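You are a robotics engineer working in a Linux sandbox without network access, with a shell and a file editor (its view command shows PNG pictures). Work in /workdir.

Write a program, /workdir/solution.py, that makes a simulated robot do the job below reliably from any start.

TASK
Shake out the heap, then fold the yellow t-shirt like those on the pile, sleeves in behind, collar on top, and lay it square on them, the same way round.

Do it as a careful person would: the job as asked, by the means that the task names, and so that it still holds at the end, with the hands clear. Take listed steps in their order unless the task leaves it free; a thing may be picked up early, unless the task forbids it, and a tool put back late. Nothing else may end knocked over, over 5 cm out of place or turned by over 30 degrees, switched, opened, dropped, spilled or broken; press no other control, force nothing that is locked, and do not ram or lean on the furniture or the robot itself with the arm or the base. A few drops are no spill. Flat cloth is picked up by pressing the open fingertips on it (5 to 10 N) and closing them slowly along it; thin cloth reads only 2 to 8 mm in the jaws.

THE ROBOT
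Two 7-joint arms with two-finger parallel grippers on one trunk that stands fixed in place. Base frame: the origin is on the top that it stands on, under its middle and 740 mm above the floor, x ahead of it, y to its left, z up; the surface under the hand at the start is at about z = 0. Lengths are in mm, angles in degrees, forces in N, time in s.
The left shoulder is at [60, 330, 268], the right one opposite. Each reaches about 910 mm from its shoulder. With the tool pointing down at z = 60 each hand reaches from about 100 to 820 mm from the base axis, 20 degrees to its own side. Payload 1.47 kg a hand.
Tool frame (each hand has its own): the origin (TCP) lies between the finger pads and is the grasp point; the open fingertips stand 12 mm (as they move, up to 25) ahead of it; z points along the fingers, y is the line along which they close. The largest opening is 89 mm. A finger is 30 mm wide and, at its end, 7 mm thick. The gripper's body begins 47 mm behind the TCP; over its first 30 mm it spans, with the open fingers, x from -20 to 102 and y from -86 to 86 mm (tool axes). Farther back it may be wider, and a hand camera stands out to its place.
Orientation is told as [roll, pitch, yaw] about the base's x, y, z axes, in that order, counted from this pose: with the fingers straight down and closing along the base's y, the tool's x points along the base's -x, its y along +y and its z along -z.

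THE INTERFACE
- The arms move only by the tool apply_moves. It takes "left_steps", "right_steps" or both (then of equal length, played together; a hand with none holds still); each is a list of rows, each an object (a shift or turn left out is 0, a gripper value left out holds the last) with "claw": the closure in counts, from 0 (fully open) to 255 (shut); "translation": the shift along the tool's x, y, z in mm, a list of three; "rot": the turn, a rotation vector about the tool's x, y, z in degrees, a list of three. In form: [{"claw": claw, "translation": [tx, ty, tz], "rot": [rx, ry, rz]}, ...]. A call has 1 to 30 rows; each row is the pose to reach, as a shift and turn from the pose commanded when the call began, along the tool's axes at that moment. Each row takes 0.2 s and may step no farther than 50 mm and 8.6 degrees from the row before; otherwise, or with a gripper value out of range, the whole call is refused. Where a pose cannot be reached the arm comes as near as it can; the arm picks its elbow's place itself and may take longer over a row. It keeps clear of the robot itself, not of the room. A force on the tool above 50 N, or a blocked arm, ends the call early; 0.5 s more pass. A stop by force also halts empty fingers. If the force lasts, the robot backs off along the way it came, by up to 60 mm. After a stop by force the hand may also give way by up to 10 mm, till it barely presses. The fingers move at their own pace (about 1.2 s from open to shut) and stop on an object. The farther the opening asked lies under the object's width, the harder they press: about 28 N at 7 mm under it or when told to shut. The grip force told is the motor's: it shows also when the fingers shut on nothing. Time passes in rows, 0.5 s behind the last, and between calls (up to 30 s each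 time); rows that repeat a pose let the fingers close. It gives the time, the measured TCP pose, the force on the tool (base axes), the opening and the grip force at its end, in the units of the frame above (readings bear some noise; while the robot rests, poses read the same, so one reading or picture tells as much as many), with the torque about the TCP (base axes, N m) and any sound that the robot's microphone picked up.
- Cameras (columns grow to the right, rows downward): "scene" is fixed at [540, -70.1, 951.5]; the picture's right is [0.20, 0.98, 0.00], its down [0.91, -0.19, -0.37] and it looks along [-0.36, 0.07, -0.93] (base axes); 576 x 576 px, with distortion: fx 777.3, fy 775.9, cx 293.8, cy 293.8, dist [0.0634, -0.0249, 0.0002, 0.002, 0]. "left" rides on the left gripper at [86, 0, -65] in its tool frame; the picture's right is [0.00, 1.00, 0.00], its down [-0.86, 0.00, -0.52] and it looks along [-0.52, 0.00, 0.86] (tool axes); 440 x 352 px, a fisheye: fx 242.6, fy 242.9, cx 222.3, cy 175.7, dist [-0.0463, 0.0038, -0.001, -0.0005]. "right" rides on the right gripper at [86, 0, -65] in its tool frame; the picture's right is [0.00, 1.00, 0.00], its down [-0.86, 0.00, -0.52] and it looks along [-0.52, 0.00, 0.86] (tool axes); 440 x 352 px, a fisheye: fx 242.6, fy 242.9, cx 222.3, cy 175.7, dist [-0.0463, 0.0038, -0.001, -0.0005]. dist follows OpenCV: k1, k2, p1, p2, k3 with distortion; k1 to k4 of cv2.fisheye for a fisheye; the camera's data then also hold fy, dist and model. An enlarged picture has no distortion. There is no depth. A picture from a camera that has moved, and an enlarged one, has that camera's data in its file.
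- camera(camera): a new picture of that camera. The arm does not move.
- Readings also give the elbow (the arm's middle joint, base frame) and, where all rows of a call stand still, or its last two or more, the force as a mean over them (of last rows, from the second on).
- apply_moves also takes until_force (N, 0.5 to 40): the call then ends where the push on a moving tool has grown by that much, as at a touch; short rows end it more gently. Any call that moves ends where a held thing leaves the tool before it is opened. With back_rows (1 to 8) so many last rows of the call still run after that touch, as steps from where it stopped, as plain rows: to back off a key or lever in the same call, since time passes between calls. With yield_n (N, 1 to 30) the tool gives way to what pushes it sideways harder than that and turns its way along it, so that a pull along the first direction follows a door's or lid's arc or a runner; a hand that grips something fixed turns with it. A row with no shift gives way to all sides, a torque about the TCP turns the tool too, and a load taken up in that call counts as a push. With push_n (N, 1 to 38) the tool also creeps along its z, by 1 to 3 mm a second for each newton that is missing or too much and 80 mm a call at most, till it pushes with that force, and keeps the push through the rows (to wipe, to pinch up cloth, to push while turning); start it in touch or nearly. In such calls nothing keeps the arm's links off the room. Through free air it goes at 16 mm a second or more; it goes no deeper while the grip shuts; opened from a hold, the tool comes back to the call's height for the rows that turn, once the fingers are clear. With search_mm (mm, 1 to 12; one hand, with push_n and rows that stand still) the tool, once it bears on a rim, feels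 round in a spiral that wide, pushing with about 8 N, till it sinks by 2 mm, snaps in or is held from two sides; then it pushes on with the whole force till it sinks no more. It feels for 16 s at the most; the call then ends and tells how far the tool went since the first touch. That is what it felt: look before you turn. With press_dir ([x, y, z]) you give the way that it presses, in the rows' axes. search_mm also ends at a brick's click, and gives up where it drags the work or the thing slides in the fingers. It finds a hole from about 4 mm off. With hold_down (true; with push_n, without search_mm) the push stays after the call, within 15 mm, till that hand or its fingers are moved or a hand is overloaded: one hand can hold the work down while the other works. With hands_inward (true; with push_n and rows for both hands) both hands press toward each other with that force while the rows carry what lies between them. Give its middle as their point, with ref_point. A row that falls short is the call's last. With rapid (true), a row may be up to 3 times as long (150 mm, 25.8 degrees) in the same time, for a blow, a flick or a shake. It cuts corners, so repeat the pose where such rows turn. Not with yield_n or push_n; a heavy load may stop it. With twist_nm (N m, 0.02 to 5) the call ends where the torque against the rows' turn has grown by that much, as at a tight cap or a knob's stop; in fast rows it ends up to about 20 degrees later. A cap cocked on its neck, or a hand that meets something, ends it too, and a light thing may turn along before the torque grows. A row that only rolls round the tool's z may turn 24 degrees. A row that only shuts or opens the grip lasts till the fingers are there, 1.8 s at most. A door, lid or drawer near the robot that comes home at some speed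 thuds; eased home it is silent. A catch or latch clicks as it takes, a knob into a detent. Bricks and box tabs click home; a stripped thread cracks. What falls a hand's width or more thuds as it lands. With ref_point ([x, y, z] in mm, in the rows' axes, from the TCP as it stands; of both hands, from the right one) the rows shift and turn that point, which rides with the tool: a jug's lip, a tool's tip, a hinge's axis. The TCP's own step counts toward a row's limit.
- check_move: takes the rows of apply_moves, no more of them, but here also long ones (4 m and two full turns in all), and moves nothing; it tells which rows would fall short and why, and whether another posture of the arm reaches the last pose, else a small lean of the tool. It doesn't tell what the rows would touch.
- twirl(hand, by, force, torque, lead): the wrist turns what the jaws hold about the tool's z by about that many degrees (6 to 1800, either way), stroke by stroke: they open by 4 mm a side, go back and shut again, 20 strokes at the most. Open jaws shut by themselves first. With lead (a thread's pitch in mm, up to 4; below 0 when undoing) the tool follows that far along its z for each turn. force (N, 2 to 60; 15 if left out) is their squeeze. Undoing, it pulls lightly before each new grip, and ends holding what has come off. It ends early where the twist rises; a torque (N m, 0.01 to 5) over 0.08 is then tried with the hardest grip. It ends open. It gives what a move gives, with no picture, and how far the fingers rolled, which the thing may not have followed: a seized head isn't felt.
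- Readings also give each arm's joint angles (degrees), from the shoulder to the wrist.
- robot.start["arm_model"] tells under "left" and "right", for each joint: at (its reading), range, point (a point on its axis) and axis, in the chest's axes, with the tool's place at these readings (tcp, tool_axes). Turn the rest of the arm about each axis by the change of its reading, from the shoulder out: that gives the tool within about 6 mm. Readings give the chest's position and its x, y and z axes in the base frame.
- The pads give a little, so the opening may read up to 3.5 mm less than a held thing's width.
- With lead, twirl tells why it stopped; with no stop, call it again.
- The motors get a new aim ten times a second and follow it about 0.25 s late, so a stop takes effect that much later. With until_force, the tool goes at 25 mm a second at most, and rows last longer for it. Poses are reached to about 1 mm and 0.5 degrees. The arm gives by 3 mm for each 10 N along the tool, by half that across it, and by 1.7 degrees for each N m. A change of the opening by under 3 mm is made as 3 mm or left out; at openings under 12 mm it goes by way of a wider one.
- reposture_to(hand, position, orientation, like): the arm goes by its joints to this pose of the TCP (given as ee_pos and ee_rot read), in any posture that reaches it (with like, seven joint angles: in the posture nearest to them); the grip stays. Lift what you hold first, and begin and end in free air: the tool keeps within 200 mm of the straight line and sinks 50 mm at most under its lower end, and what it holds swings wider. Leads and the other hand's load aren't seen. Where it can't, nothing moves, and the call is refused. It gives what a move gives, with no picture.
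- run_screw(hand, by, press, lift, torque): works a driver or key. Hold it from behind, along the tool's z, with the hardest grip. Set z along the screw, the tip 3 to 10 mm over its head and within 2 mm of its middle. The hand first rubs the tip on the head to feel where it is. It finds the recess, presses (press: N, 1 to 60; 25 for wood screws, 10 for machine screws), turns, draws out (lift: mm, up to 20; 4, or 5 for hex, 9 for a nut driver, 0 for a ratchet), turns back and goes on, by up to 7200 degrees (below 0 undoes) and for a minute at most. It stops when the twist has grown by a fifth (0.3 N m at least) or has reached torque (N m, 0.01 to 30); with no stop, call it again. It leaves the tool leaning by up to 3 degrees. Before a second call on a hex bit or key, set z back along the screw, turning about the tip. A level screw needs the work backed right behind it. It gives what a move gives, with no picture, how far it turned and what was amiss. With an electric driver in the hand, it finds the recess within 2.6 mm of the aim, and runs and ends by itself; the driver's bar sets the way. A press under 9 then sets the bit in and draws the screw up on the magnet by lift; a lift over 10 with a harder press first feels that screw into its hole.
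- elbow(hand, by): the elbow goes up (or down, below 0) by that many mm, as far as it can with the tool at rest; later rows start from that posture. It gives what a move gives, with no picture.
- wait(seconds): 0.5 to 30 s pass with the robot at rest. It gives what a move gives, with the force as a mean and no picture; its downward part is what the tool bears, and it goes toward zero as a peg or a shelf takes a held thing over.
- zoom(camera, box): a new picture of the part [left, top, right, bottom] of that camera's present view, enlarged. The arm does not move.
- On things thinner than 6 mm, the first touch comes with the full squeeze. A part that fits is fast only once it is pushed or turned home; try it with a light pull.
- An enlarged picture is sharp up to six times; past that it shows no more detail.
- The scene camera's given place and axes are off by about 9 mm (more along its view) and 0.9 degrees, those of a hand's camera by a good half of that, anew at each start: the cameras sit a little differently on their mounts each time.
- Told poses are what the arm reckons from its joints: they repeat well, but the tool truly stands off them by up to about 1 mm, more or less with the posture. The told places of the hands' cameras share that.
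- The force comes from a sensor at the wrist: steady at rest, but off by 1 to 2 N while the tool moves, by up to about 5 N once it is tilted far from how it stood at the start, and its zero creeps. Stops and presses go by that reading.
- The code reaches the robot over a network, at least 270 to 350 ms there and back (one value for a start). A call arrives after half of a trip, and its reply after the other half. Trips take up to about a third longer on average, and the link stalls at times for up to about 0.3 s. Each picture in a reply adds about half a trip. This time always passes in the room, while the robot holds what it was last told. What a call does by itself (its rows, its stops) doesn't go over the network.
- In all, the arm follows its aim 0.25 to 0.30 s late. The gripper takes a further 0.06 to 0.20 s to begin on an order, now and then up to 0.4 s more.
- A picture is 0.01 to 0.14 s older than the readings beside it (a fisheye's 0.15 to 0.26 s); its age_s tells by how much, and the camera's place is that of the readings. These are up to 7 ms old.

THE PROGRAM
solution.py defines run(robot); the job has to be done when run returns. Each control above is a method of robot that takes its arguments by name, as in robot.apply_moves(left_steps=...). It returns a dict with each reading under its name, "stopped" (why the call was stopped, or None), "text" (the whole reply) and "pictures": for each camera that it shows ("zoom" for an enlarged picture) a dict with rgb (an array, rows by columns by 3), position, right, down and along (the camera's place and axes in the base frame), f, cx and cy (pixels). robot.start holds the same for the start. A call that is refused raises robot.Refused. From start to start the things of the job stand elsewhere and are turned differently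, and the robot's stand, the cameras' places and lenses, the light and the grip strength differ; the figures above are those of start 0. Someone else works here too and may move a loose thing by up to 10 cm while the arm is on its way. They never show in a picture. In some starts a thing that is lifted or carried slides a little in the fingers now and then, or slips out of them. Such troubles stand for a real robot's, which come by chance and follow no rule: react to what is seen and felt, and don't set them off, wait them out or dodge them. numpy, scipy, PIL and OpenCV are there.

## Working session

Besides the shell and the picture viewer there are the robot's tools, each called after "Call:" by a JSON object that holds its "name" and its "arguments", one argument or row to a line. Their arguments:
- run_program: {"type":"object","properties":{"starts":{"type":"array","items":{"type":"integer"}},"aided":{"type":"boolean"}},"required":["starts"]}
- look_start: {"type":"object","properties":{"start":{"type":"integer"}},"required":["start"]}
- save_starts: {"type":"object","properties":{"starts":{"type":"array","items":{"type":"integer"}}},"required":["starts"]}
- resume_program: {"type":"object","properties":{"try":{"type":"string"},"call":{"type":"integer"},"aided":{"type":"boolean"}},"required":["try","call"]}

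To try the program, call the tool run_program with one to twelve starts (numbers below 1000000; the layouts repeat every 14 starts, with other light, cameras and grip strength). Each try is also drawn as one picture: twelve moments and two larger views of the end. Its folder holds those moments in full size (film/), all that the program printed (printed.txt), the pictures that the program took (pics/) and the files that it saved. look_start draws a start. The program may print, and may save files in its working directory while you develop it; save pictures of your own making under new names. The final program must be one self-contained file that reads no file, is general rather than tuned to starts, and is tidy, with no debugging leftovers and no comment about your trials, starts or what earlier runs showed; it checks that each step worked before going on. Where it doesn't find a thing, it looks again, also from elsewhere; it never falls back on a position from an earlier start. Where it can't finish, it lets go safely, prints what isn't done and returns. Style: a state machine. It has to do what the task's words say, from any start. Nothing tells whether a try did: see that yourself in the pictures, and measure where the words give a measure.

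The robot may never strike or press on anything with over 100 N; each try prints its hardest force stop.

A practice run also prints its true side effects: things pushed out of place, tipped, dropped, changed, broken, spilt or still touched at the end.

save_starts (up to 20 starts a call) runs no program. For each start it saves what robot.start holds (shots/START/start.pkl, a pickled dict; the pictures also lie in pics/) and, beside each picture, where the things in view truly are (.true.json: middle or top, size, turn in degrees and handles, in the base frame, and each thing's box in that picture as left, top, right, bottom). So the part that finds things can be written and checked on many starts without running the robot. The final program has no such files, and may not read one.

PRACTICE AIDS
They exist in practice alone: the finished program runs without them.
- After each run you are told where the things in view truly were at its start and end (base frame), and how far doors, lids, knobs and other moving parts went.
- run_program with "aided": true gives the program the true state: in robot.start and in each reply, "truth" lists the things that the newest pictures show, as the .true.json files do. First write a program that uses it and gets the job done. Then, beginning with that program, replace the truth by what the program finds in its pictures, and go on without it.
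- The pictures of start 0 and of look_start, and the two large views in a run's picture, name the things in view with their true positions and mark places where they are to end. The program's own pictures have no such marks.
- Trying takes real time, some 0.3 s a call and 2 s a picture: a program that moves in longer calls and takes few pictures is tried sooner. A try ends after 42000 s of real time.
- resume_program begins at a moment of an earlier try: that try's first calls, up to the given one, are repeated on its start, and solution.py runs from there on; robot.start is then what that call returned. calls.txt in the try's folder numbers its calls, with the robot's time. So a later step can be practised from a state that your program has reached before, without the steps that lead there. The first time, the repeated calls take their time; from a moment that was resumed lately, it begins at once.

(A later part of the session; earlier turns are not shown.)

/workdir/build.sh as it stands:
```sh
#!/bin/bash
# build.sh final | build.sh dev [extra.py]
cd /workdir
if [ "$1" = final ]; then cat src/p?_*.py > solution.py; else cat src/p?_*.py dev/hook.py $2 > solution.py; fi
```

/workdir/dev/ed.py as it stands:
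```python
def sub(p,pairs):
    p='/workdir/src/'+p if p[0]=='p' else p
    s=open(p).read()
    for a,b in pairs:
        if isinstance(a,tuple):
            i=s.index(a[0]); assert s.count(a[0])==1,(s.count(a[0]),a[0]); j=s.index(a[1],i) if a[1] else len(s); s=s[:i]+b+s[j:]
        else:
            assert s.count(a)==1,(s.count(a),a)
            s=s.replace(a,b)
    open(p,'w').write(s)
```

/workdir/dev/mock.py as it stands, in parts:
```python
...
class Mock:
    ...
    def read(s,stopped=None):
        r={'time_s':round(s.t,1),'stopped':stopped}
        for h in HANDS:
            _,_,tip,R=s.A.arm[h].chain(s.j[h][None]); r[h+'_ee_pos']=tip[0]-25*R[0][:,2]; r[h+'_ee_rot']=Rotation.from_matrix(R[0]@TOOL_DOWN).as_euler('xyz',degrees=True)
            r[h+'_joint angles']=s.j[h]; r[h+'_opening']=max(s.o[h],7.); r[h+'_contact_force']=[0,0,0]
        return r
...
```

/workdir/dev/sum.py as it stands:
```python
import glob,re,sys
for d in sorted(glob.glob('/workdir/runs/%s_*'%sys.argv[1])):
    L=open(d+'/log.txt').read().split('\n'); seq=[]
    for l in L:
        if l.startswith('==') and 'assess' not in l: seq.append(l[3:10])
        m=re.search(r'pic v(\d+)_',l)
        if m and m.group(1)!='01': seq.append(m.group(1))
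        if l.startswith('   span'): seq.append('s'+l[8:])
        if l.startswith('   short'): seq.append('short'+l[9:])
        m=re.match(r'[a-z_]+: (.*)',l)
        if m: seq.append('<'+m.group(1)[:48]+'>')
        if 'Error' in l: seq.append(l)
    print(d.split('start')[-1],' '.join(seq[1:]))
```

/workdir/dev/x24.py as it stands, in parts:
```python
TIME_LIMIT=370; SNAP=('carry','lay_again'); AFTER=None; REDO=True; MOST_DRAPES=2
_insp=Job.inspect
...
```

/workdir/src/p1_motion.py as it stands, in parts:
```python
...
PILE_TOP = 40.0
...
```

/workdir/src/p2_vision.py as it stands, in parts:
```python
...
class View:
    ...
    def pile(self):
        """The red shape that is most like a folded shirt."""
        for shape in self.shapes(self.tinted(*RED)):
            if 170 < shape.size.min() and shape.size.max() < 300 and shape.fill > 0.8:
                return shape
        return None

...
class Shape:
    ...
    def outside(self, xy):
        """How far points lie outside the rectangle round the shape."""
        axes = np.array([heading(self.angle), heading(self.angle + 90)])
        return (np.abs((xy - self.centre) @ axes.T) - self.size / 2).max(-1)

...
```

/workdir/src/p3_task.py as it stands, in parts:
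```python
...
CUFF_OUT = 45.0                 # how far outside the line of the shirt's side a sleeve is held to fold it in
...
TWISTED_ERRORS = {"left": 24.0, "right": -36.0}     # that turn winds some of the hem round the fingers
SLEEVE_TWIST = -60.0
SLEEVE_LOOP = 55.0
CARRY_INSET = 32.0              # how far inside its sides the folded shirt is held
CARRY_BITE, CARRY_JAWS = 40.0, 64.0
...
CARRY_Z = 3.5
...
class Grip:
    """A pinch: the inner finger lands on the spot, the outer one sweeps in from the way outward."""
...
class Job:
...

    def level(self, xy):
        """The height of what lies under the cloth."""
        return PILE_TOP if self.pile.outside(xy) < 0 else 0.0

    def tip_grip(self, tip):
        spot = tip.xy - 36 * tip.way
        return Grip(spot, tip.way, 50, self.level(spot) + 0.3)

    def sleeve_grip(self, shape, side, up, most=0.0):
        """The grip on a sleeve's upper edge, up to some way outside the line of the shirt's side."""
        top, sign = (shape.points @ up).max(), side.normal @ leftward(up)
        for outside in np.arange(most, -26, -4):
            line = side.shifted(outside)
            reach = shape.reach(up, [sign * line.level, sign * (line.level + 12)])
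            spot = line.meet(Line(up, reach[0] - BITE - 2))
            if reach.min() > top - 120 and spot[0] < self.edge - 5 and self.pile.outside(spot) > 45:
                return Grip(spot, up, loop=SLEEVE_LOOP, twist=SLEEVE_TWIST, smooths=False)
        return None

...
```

View /tmp/m0.png

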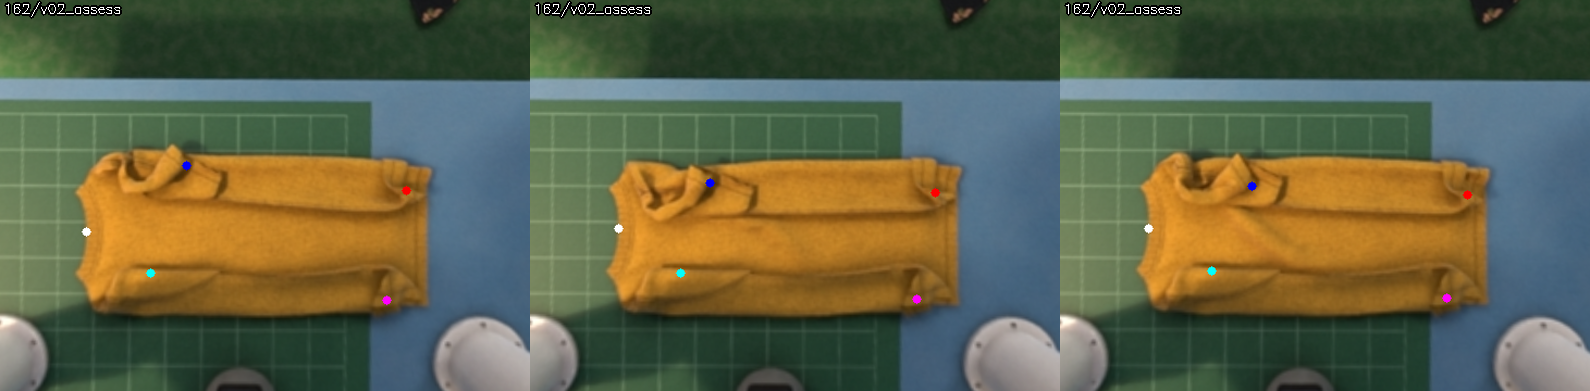

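```bash
cd /workdir && python3 - <<'E'
exec(open('/workdir/dev/ed.py').read())
sub('p3_task.py',[
("SLEEVE_TWIST = -60.0\nSLEEVE_LOOP = 55.0\n",""),
("""                return Grip(spot, up, loop=SLEEVE_LOOP, twist=SLEEVE_TWIST, smooths=False)
""","""                loose = min(CUFF_OUT - outside, 32)     # a longer loose cuff is drawn and turned in more
                return Grip(spot, up, loop=49 - 0.6 * loose, twist=-70 - 0.6 * loose, smooths=False)
"""),
(("    def level(self, xy):","    def sleeve_grip"),'''    def tip_grip(self, tip):
        spot = tip.xy - 36 * tip.way
        return Grip(spot, tip.way, 50, PILE_TOP + CARRY_Z if self.pile.outside(spot) < 0 else Grip.z)

'''),
])
E
sed -e 's/^VARIANTS=.*/VARIANTS={182:B,196:A,169:B,171:B,172:A,174:B,175:A,189:B,176:B,179:A,180:B,177:{}}/' -e 's/TIME_LIMIT=370/TIME_LIMIT=380/' dev/x24.py > dev/x28.py; ./build.sh dev dev/x28.py; H=3 N=19 dev/m2.sh 4 11; cp -r src dev/src_028
```

```text
4 cpu 41 sim 223 survey spread shake_out take_edge shake_out take_slee lay_and_f turn_over lay_and_f fold_far_ fold_in_h carry short 20 inspect let_go | Not done: the folded shirt is not on the pile.
     {survey: [99, 99, 28, 14, 14], assess: [13, 22, 22, 34, 23], spread: [99, 44, 31, 14, 6], shake_ou: [99, 19, 15, 40, 15], take_edg: [99, 45, 45, 13, 0], take_sle: [13, 38, 19, 14, 0], lay_and_: [99, 20, 36, 35, 29], turn_ove: [99, 45, 45, 12, 0], fold_far: [99, 28, 23, 23, 22], fold_in_: [8, 23, 38, 17, 29], carry: [12, 21, 19, 37, 38], inspect: [34, 99, 28, 18, 7]}
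11 cpu 40 sim 243 survey spread shake_out take_edge shake_out take_slee lay_and_f turn_over lay_and_f fold_far_ fold_in_h carry short 20 inspect let_go | Not done: the folded shirt is not on the pile.
     {survey: [99, 99, 26, 14, 14], assess: [24, 49, 28, 28, 29], spread: [14, 43, 21, 23, 14], shake_ou: [99, 31, 19, 20, 40], take_edg: [99, 45, 45, 13, 0], take_sle: [15, 40, 45, 35, 5], lay_and_: [97, 37, 21, 29, 43], turn_ove: [99, 45, 45, 12, 0], fold_far: [99, 31, 27, 22, 21], fold_in_: [9, 25, 19, 46, 24], carry: [14, 39, 20, 53, 24], inspect: [59, 91, 44, 43, 7]}
L4
L11
```

Call:
{"name": "run_program", "arguments": {
  "starts": [182,196,169,171,172,174,175,189,176,179,180,177],
  "aided": true
}}

```text
start 182: the program ran to its end; ended at 401 s after 125 calls; force stops 0; side effects: none; picture: runs/028_start182/film.png
truly, at the start (base frame, mm): yellow t-shirt middle [384.0, -8.0, 30.0], its own corners (two of the hem, then the upper outer ends) [[449.0, 39.0, 2.0], [369.0, 19.0, 4.0], [325.0, 56.0, 1.0], [488.0, -22.0, 1.0]], the middle of its top edge [301.0, -69.0, 9.0], 18% lying open; folded red t-shirt middle [475.0, -271.0, 31.0], turned 140.0 degrees; folded grey t-shirt middle [479.0, -277.0, 10.0], turned 138.0 degrees; black thumb nut middle [671.0, -287.0, 7.0], turned 45.0 degrees; black thumb nut middle [713.0, -244.0, 7.0], turned 45.0 degrees
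truly, at the end (base frame, mm): yellow t-shirt middle [270.0, 73.0, 2.0], its own corners (two of the hem, then the upper outer ends) [[397.0, -135.0, 8.0], [547.0, -35.0, 2.0], [331.0, 266.0, -95.0], [155.0, 111.0, 5.0]], the middle of its top edge [117.0, 230.0, 2.0], 74% lying open; black thumb nut middle [713.0, -244.0, 7.0], turned 45.0 degrees; black thumb nut middle [671.0, -287.0, 7.0], turned 45.0 degrees; folded red t-shirt middle [475.0, -271.0, 31.0], turned 140.0 degrees; folded grey t-shirt middle [479.0, -277.0, 10.0], turned 138.0 degrees; new element middle [831.0, -342.0, 19.0], turned 135.0 degrees
truly, parts that move: spare sealer arm turns from 0 (shut) to 115 (open) degrees: 115 at the start, 115 to 115 on the way, 115 at the end

start 196: the program ran to its end; ended at 392 s after 117 calls; force stops 0; side effects: none; picture: runs/028_start196/film.png
truly, at the start (base frame, mm): yellow t-shirt middle [384.0, -8.0, 30.0], its own corners (two of the hem, then the upper outer ends) [[449.0, 39.0, 2.0], [369.0, 19.0, 4.0], [325.0, 56.0, 1.0], [488.0, -22.0, 1.0]], the middle of its top edge [301.0, -69.0, 9.0], 18% lying open; folded red t-shirt middle [475.0, -271.0, 31.0], turned 140.0 degrees; folded grey t-shirt middle [479.0, -277.0, 10.0], turned 138.0 degrees; black thumb nut middle [671.0, -287.0, 7.0], turned 45.0 degrees; black thumb nut middle [713.0, -244.0, 7.0], turned 45.0 degrees
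truly, at the end (base frame, mm): yellow t-shirt middle [256.0, 83.0, 3.0], its own corners (two of the hem, then the upper outer ends) [[378.0, -157.0, 7.0], [540.0, 10.0, 7.0], [301.0, 294.0, -81.0], [103.0, 125.0, 7.0]], the middle of its top edge [90.0, 222.0, 2.0], 77% lying open; black thumb nut middle [713.0, -244.0, 7.0], turned 45.0 degrees; black thumb nut middle [671.0, -287.0, 7.0], turned 45.0 degrees; folded red t-shirt middle [475.0, -271.0, 31.0], turned 140.0 degrees; folded grey t-shirt middle [479.0, -277.0, 10.0], turned 138.0 degrees; new element middle [831.0, -342.0, 19.0], turned 135.0 degrees
truly, parts that move: spare sealer arm turns from 0 (shut) to 115 (open) degrees: 115 at the start, 115 to 115 on the way, 115 at the end

start 169: the program ran to its end; ended at 415 s after 126 calls; force stops 0; side effects: none; picture: runs/028_start169/film.png
truly, at the start (base frame, mm): yellow t-shirt middle [369.0, -226.0, 30.0], its own corners (two of the hem, then the upper outer ends) [[445.0, -251.0, 2.0], [382.0, -198.0, 4.0], [386.0, -141.0, 1.0], [418.0, -319.0, 1.0]], the middle of its top edge [271.0, -195.0, 9.0], 18% lying open; folded red t-shirt middle [256.0, -484.0, 31.0], turned 87.0 degrees; black thumb nut middle [372.0, -627.0, 7.0], turned 0.0 degrees; folded grey t-shirt middle [259.0, -485.0, 10.0], turned 84.0 degrees; black thumb nut middle [432.0, -627.0, 7.0], turned 0.0 degrees; jaw cover middle [358.0, -780.0, 21.0], turned 90.0 degrees; spare sealer middle [267.0, -780.0, 56.0], turned 90.0 degrees; burnt element middle [402.0, -780.0, 19.0], turned 90.0 degrees; new element middle [446.0, -780.0, 19.0], turned 90.0 degrees; strip rest middle [402.0, -780.0, 8.0], turned 90.0 degrees; scrap tray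 middle [157.0, -760.0, 13.0], turned 90.0 degrees
truly, at the end (base frame, mm): yellow t-shirt middle [266.0, 6.0, 24.0], its own corners (two of the hem, then the upper outer ends) [[211.0, -95.0, 2.0], [292.0, -203.0, 2.0], [280.0, 90.0, 1.0], [229.0, 105.0, 20.0]], the middle of its top edge [183.0, 113.0, 32.0], 26% lying open; folded red t-shirt middle [256.0, -484.0, 31.0], turned 87.0 degrees; folded grey t-shirt middle [259.0, -485.0, 10.0], turned 84.0 degrees; black thumb nut middle [432.0, -627.0, 7.0], turned 0.0 degrees; black thumb nut middle [372.0, -627.0, 7.0], turned 0.0 degrees
truly, parts that move: spare sealer arm turns from 0 (shut) to 115 (open) degrees: 115 at the start, 115 to 115 on the way, 115 at the end

start 171: the program ran to its end; ended at 359 s after 108 calls; force stops 0; side effects: none; picture: runs/028_start171/film.png
truly, at the start (base frame, mm): yellow t-shirt middle [359.0, -59.0, 30.0], its own corners (two of the hem, then the upper outer ends) [[440.0, -55.0, 2.0], [361.0, -28.0, 4.0], [345.0, 27.0, 1.0], [439.0, -127.0, 1.0]], the middle of its top edge [257.0, -65.0, 9.0], 18% lying open; folded red t-shirt middle [281.0, -333.0, 31.0], turned 89.0 degrees; folded grey t-shirt middle [284.0, -336.0, 10.0], turned 87.0 degrees; black thumb nut middle [372.0, -477.0, 7.0], turned 0.0 degrees; black thumb nut middle [432.0, -477.0, 7.0], turned 0.0 degrees
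truly, at the end (base frame, mm): yellow t-shirt middle [269.0, 11.0, 9.0], its own corners (two of the hem, then the upper outer ends) [[399.0, -100.0, 2.0], [448.0, 113.0, 2.0], [171.0, 266.0, 18.0], [367.0, -83.0, 12.0]], the middle of its top edge [358.0, 58.0, 2.0], 47% lying open; black thumb nut middle [432.0, -477.0, 7.0], turned 0.0 degrees; folded red t-shirt middle [281.0, -333.0, 31.0], turned 89.0 degrees; black thumb nut middle [372.0, -477.0, 7.0], turned 0.0 degrees; folded grey t-shirt middle [284.0, -336.0, 10.0], turned 87.0 degrees; new element middle [446.0, -630.0, 19.0], turned 90.0 degrees; burnt element middle [402.0, -630.0, 19.0], turned 90.0 degrees
truly, parts that move: spare sealer arm turns from 0 (shut) to 115 (open) degrees: 115 at the start, 115 to 115 on the way, 115 at the end

start 172: the program ran to its end; ended at 403 s after 119 calls; force stops 0; side effects: none; picture: runs/028_start172/film.png
truly, at the start (base frame, mm): yellow t-shirt middle [360.0, -55.0, 30.0], its own corners (two of the hem, then the upper outer ends) [[441.0, -52.0, 2.0], [363.0, -24.0, 4.0], [348.0, 31.0, 1.0], [439.0, -125.0, 1.0]], the middle of its top edge [258.0, -59.0, 9.0], 18% lying open; folded red t-shirt middle [285.0, -330.0, 31.0], turned 96.0 degrees; folded grey t-shirt middle [284.0, -338.0, 10.0], turned 94.0 degrees; black thumb nut middle [372.0, -477.0, 7.0], turned 0.0 degrees; black thumb nut middle [432.0, -477.0, 7.0], turned 0.0 degrees; jaw cover middle [358.0, -630.0, 21.0], turned 90.0 degrees
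truly, at the end (base frame, mm): yellow t-shirt middle [286.0, -327.0, 54.0], its own corners (two of the hem, then the upper outer ends) [[179.0, -378.0, 49.0], [154.0, -282.0, 46.0], [244.0, -293.0, 67.0], [259.0, -403.0, 50.0]], the middle of its top edge [168.0, -333.0, 46.0], 28% lying open; folded red t-shirt middle [285.0, -330.0, 31.0], turned 96.0 degrees; folded grey t-shirt middle [284.0, -338.0, 10.0], turned 94.0 degrees; black thumb nut middle [372.0, -477.0, 7.0], turned 0.0 degrees; black thumb nut middle [432.0, -477.0, 7.0], turned 0.0 degrees
truly, parts that move: spare sealer arm turns from 0 (shut) to 115 (open) degrees: 115 at the start, 115 to 115 on the way, 115 at the end

start 174: the program ran to its end; ended at 354 s after 105 calls; force stops 0; side effects: none; picture: runs/028_start174/film.png
truly, at the start (base frame, mm): yellow t-shirt middle [313.0, -166.0, 30.0], its own corners (two of the hem, then the upper outer ends) [[394.0, -167.0, 2.0], [317.0, -135.0, 4.0], [304.0, -80.0, 1.0], [389.0, -239.0, 1.0]], the middle of its top edge [211.0, -166.0, 9.0], 18% lying open; black thumb nut middle [372.0, -577.0, 7.0], turned 0.0 degrees; folded red t-shirt middle [264.0, -434.0, 31.0], turned 86.0 degrees; black thumb nut middle [432.0, -577.0, 7.0], turned 0.0 degrees; folded grey t-shirt middle [266.0, -433.0, 10.0], turned 83.0 degrees; jaw cover middle [358.0, -730.0, 21.0], turned 90.0 degrees; burnt element middle [402.0, -730.0, 19.0], turned 90.0 degrees; spare sealer middle [267.0, -730.0, 56.0], turned 90.0 degrees; new element middle [446.0, -730.0, 19.0], turned 90.0 degrees; strip rest middle [402.0, -730.0, 8.0], turned 90.0 degrees; spare sealer arm middle [267.0, -931.0, 245.0], turned to 115.0 degrees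 (shut 0.0, open 115.0); scrap tray middle [157.0, -710.0, 13.0], turned 90.0 degrees
truly, at the end (base frame, mm): yellow t-shirt middle [254.0, 46.0, 7.0], its own corners (two of the hem, then the upper outer ends) [[461.0, -57.0, 8.0], [401.0, 205.0, 2.0], [316.0, 154.0, 3.0], [171.0, -213.0, 1.0]], the middle of its top edge [319.0, 17.0, 2.0], 55% lying open; folded red t-shirt middle [264.0, -434.0, 31.0], turned 86.0 degrees; black thumb nut middle [432.0, -577.0, 7.0], turned 0.0 degrees; folded grey t-shirt middle [266.0, -433.0, 10.0], turned 83.0 degrees; black thumb nut middle [372.0, -577.0, 7.0], turned 0.0 degrees
truly, parts that move: spare sealer arm turns from 0 (shut) to 115 (open) degrees: 115 at the start, 115 to 115 on the way, 115 at the end

start 175: the program ran to its end; ended at 429 s after 127 calls; force stops 0; side effects: none; picture: runs/028_start175/film.png
truly, at the start (base frame, mm): yellow t-shirt middle [311.0, -318.0, 30.0], its own corners (two of the hem, then the upper outer ends) [[392.0, -326.0, 2.0], [318.0, -288.0, 4.0], [309.0, -232.0, 1.0], [381.0, -397.0, 1.0]], the middle of its top edge [210.0, -311.0, 9.0], 18% lying open; folded red t-shirt middle [172.0, -569.0, 31.0], turned 98.0 degrees; black thumb nut middle [382.0, -727.0, 7.0], turned 0.0 degrees; folded grey t-shirt middle [172.0, -578.0, 10.0], turned 95.0 degrees; black thumb nut middle [322.0, -727.0, 7.0], turned 0.0 degrees
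truly, at the end (base frame, mm): yellow t-shirt middle [192.0, -574.0, 57.0], its own corners (two of the hem, then the upper outer ends) [[150.0, -702.0, 15.0], [98.0, -543.0, 45.0], [131.0, -537.0, 72.0], [180.0, -656.0, 51.0]], the middle of its top edge [50.0, -593.0, 41.0], 29% lying open; folded red t-shirt middle [172.0, -570.0, 31.0], turned 98.0 degrees; white sample pot middle [387.0, 445.0, 20.0], turned 90.0 degrees; folded grey t-shirt middle [172.0, -578.0, 10.0], turned 95.0 degrees; red sample pot middle [302.0, 445.0, 20.0], turned 90.0 degrees; green sample pot middle [302.0, 535.0, 20.0], turned 90.0 degrees; black thumb nut middle [322.0, -727.0, 7.0], turned 0.0 degrees; black thumb nut middle [382.0, -727.0, 7.0], turned 0.0 degrees; orange sample pot middle [382.0, 625.0, 20.0], turned 90.0 degrees

start 189: the program ran to its end; ended at 441 s after 131 calls; force stops 0; side effects: none; picture: runs/028_start189/film.png
truly, at the start (base frame, mm): yellow t-shirt middle [311.0, -318.0, 30.0], its own corners (two of the hem, then the upper outer ends) [[392.0, -326.0, 2.0], [318.0, -288.0, 4.0], [309.0, -232.0, 1.0], [381.0, -397.0, 1.0]], the middle of its top edge [210.0, -311.0, 9.0], 18% lying open; folded red t-shirt middle [172.0, -569.0, 31.0], turned 98.0 degrees; black thumb nut middle [382.0, -727.0, 7.0], turned 0.0 degrees; folded grey t-shirt middle [172.0, -578.0, 10.0], turned 95.0 degrees; black thumb nut middle [322.0, -727.0, 7.0], turned 0.0 degrees
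truly, at the end (base frame, mm): yellow t-shirt middle [195.0, -101.0, 9.0], its own corners (two of the hem, then the upper outer ends) [[300.0, -281.0, 2.0], [392.0, -41.0, 2.0], [117.0, 166.0, 19.0], [268.0, -241.0, 7.0]], the middle of its top edge [278.0, -54.0, 2.0], 49% lying open; folded red t-shirt middle [172.0, -569.0, 31.0], turned 98.0 degrees

start 176: the program ran to its end; ended at 391 s after 119 calls; force stops 0; side effects: none; picture: runs/028_start176/film.png
truly, at the start (base frame, mm): yellow t-shirt middle [269.0, -308.0, 30.0], its own corners (two of the hem, then the upper outer ends) [[341.0, -344.0, 2.0], [286.0, -282.0, 4.0], [298.0, -227.0, 1.0], [305.0, -407.0, 1.0]], the middle of its top edge [177.0, -263.0, 9.0], 18% lying open; folded red t-shirt middle [198.0, -584.0, 31.0], turned 89.0 degrees; folded grey t-shirt middle [201.0, -586.0, 10.0], turned 86.0 degrees
truly, at the end (base frame, mm): yellow t-shirt middle [210.0, -593.0, 56.0], its own corners (two of the hem, then the upper outer ends) [[93.0, -686.0, 51.0], [106.0, -523.0, 43.0], [163.0, -562.0, 68.0], [208.0, -682.0, 54.0]], the middle of its top edge [84.0, -593.0, 43.0], 27% lying open; folded red t-shirt middle [198.0, -584.0, 31.0], turned 89.0 degrees

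start 179: the program ran to its end; ended at 450 s after 138 calls; force stops 0; side effects: none; picture: runs/028_start179/film.png
truly, at the start (base frame, mm): yellow t-shirt middle [303.0, -295.0, 30.0], its own corners (two of the hem, then the upper outer ends) [[384.0, -302.0, 2.0], [310.0, -265.0, 4.0], [300.0, -209.0, 1.0], [374.0, -373.0, 1.0]], the middle of its top edge [202.0, -289.0, 9.0], 18% lying open; folded red t-shirt middle [216.0, -575.0, 31.0], turned 94.0 degrees; folded grey t-shirt middle [216.0, -581.0, 10.0], turned 92.0 degrees; black thumb nut middle [382.0, -727.0, 7.0], turned 0.0 degrees; black thumb nut middle [322.0, -727.0, 7.0], turned 0.0 degrees
truly, at the end (base frame, mm): yellow t-shirt middle [221.0, -111.0, 14.0], its own corners (two of the hem, then the upper outer ends) [[150.0, 143.0, 5.0], [297.0, -111.0, 2.0], [263.0, -186.0, 11.0], [446.0, -99.0, 9.0]], the middle of its top edge [255.0, -157.0, 2.0], 40% lying open; folded red t-shirt middle [216.0, -575.0, 31.0], turned 94.0 degrees; folded grey t-shirt middle [216.0, -581.0, 10.0], turned 92.0 degrees

start 180: the program ran to its end; ended at 417 s after 124 calls; force stops 0; side effects: none; picture: runs/028_start180/film.png
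truly, at the start (base frame, mm): yellow t-shirt middle [386.0, -54.0, 30.0], its own corners (two of the hem, then the upper outer ends) [[464.0, -74.0, 2.0], [397.0, -25.0, 4.0], [397.0, 32.0, 1.0], [441.0, -142.0, 1.0]], the middle of its top edge [286.0, -29.0, 9.0], 18% lying open; folded red t-shirt middle [320.0, -339.0, 31.0], turned 82.0 degrees; folded grey t-shirt middle [323.0, -335.0, 10.0], turned 80.0 degrees; black thumb nut middle [372.0, -477.0, 7.0], turned 0.0 degrees; black thumb nut middle [432.0, -477.0, 7.0], turned 0.0 degrees
truly, at the end (base frame, mm): yellow t-shirt middle [245.0, 130.0, 9.0], its own corners (two of the hem, then the upper outer ends) [[444.0, 28.0, 12.0], [363.0, 284.0, 1.0], [323.0, 204.0, 11.0], [149.0, -104.0, 7.0]], the middle of its top edge [326.0, 107.0, 2.0], 48% lying open; folded red t-shirt middle [320.0, -339.0, 31.0], turned 82.0 degrees; black thumb nut middle [432.0, -477.0, 7.0], turned 0.0 degrees; folded grey t-shirt middle [323.0, -335.0, 10.0], turned 80.0 degrees; black thumb nut middle [372.0, -477.0, 7.0], turned 0.0 degrees; new element middle [446.0, -630.0, 19.0], turned 90.0 degrees; burnt element middle [402.0, -630.0, 19.0], turned 90.0 degrees

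start 177: the program ran to its end; ended at 361 s after 110 calls; force stops 0; side effects: none; picture: runs/028_start177/film.png
truly, at the start (base frame, mm): yellow t-shirt middle [305.0, -163.0, 30.0], its own corners (two of the hem, then the upper outer ends) [[384.0, -176.0, 2.0], [313.0, -133.0, 4.0], [308.0, -76.0, 1.0], [369.0, -246.0, 1.0]], the middle of its top edge [204.0, -148.0, 9.0], 18% lying open; folded red t-shirt middle [279.0, -434.0, 31.0], turned 91.0 degrees; black thumb nut middle [432.0, -577.0, 7.0], turned 0.0 degrees; black thumb nut middle [372.0, -577.0, 7.0], turned 0.0 degrees; folded grey t-shirt middle [282.0, -438.0, 10.0], turned 89.0 degrees; burnt element middle [402.0, -730.0, 19.0], turned 90.0 degrees; new element middle [446.0, -730.0, 19.0], turned 90.0 degrees; jaw cover middle [358.0, -730.0, 21.0], turned 90.0 degrees; strip rest middle [402.0, -730.0, 8.0], turned 90.0 degrees; spare sealer middle [267.0, -730.0, 56.0], turned 90.0 degrees; scrap tray middle [157.0, -710.0, 13.0], turned 90.0 degrees
truly, at the end (base frame, mm): yellow t-shirt middle [293.0, -438.0, 56.0], its own corners (two of the hem, then the upper outer ends) [[204.0, -515.0, 46.0], [179.0, -373.0, 43.0], [247.0, -403.0, 71.0], [307.0, -507.0, 50.0]], the middle of its top edge [165.0, -445.0, 43.0], 28% lying open; folded red t-shirt middle [279.0, -434.0, 31.0], turned 91.0 degrees; folded grey t-shirt middle [282.0, -438.0, 10.0], turned 89.0 degrees; black thumb nut middle [372.0, -577.0, 7.0], turned 0.0 degrees; black thumb nut middle [432.0, -577.0, 7.0], turned 0.0 degrees; white sample pot middle [437.0, 595.0, 20.0], turned 90.0 degrees; red sample pot middle [352.0, 595.0, 20.0], turned 90.0 degrees
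```

```bash
cd /workdir && python3 dev/sum.py 028 && wc -l src/*.py
```

```text
169 02 spread 03 shake_o s438 04 take_ed shake_o s309 05 turn_ov <the cloth is out of reach> let_go 06 turn_ov <the cloth is out of reach> let_go 07 turn_ov <the cloth is out of reach> let_go 08 spread 09 shake_o s375 10 take_ed shake_o s304 11 take_ed shake_o s367 12 take_ed shake_o s319 take_sl 13 lay_and s397 14 turn_ov lay_and s399 15 turn_ov lay_and s399 16 fold_fa 17 turn_ov lay_and <the cloth did not come taut> let_go 18
171 02 spread 03 shake_o s349 04 take_ed shake_o s329 take_sl 05 lay_and s399 06 turn_ov lay_and s396 07 turn_ov lay_and s410 08 fold_fa 09 fold_in 10 carry 11 12 short20 inspect 13 spread 14 shake_o s332 15
172 02 spread 03 shake_o s321 04 take_ed shake_o s379 05 take_ed shake_o s345 06 take_ed shake_o s303 take_sl 07 08 lay_and s393 09 turn_ov lay_and s401 10 turn_ov lay_and s411 11 fold_fa 12 fold_in 13 carry 14 15 short20 inspect 16 lay_aga inspect 17
174 02 spread 03 shake_o s333 04 take_ed shake_o s322 take_sl 05 lay_and s393 06 turn_ov lay_and s319 07 turn_ov lay_and s403 08 fold_fa 09 fold_in 10 carry 11 12 short35 inspect 13 spread 14 shake_o s343 15
175 02 spread 03 shake_o s426 04 take_ed shake_o s370 05 take_ed shake_o s316 take_sl 06 07 08 lay_and s392 09 turn_ov lay_and s402 10 turn_ov lay_and s398 11 turn_ov lay_and s401 12 fold_fa 13 fold_in 14 carry 15 16 short65 inspect 17 lay_aga inspect 18
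176 02 spread 03 shake_o s440 04 take_ed shake_o s370 05 take_ed shake_o s317 take_sl 06 07 lay_and s396 08 turn_ov lay_and s391 09 turn_ov lay_and s409 10 turn_ov lay_and s401 11 fold_fa 12 fold_in 13 carry 14 15 short20 inspect 16 spread <the left hand holds no cloth> let_go 17
177 02 spread 03 shake_o s332 04 take_ed shake_o s328 take_sl 05 lay_and s382 06 turn_ov lay_and s399 07 turn_ov lay_and s400 08 turn_ov lay_and s397 09 turn_ov lay_and s397 10 fold_fa 11 fold_in 12 carry 13 14 short20 inspect 15
179 02 spread 03 shake_o s331 04 take_ed shake_o s533 05 take_ed shake_o s216 06 take_ed shake_o s300 take_sl 07 08 09 lay_and s408 10 turn_ov lay_and s397 11 turn_ov lay_and s399 12 fold_fa 13 fold_in 14 carry 15 16 short20 inspect 17 spread 18 shake_o s295 19
180 02 spread 03 shake_o s335 04 take_ed shake_o s344 05 take_ed shake_o s330 06 take_ed shake_o s319 take_sl 07 lay_and s393 08 turn_ov lay_and s395 09 turn_ov lay_and s409 10 fold_fa 11 fold_in 12 carry 13 14 short20 inspect 15 spread 16 shake_o s317 17
182 02 spread 03 shake_o s344 04 take_ed shake_o s286 05 take_ed shake_o s298 06 take_ed shake_o <a move is out of reach or too tight> let_go 07 spread 08 shake_o s557 09 take_ed shake_o s309 10 take_ed shake_o s321 take_sl 11 12 13 14 15 lay_and s389 16 turn_ov lay_and s399 17
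189 02 spread 03 shake_o s428 04 take_ed shake_o s362 05 take_ed shake_o s320 take_sl 06 lay_and s387 07 turn_ov lay_and s393 08 turn_ov lay_and s398 09 turn_ov lay_and s400 10 fold_fa 11 fold_in 12 carry 13 14 short50 inspect 15 spread 16 shake_o s349 17
196 02 spread 03 shake_o s340 04 take_ed shake_o s330 05 take_ed shake_o s370 06 take_ed shake_o s326 take_sl 07 08 lay_and s407 09 turn_ov lay_and s401 10 turn_ov <the left hand holds no cloth> let_go 11 turn_ov <the left hand holds no cloth> let_go 12 turn_ov lay_and s419 13 turn_ov lay_and s406 14
   51 src/p0_head.py
  371 src/p1_motion.py
  366 src/p2_vision.py
  748 src/p3_task.py
 1536 total
```

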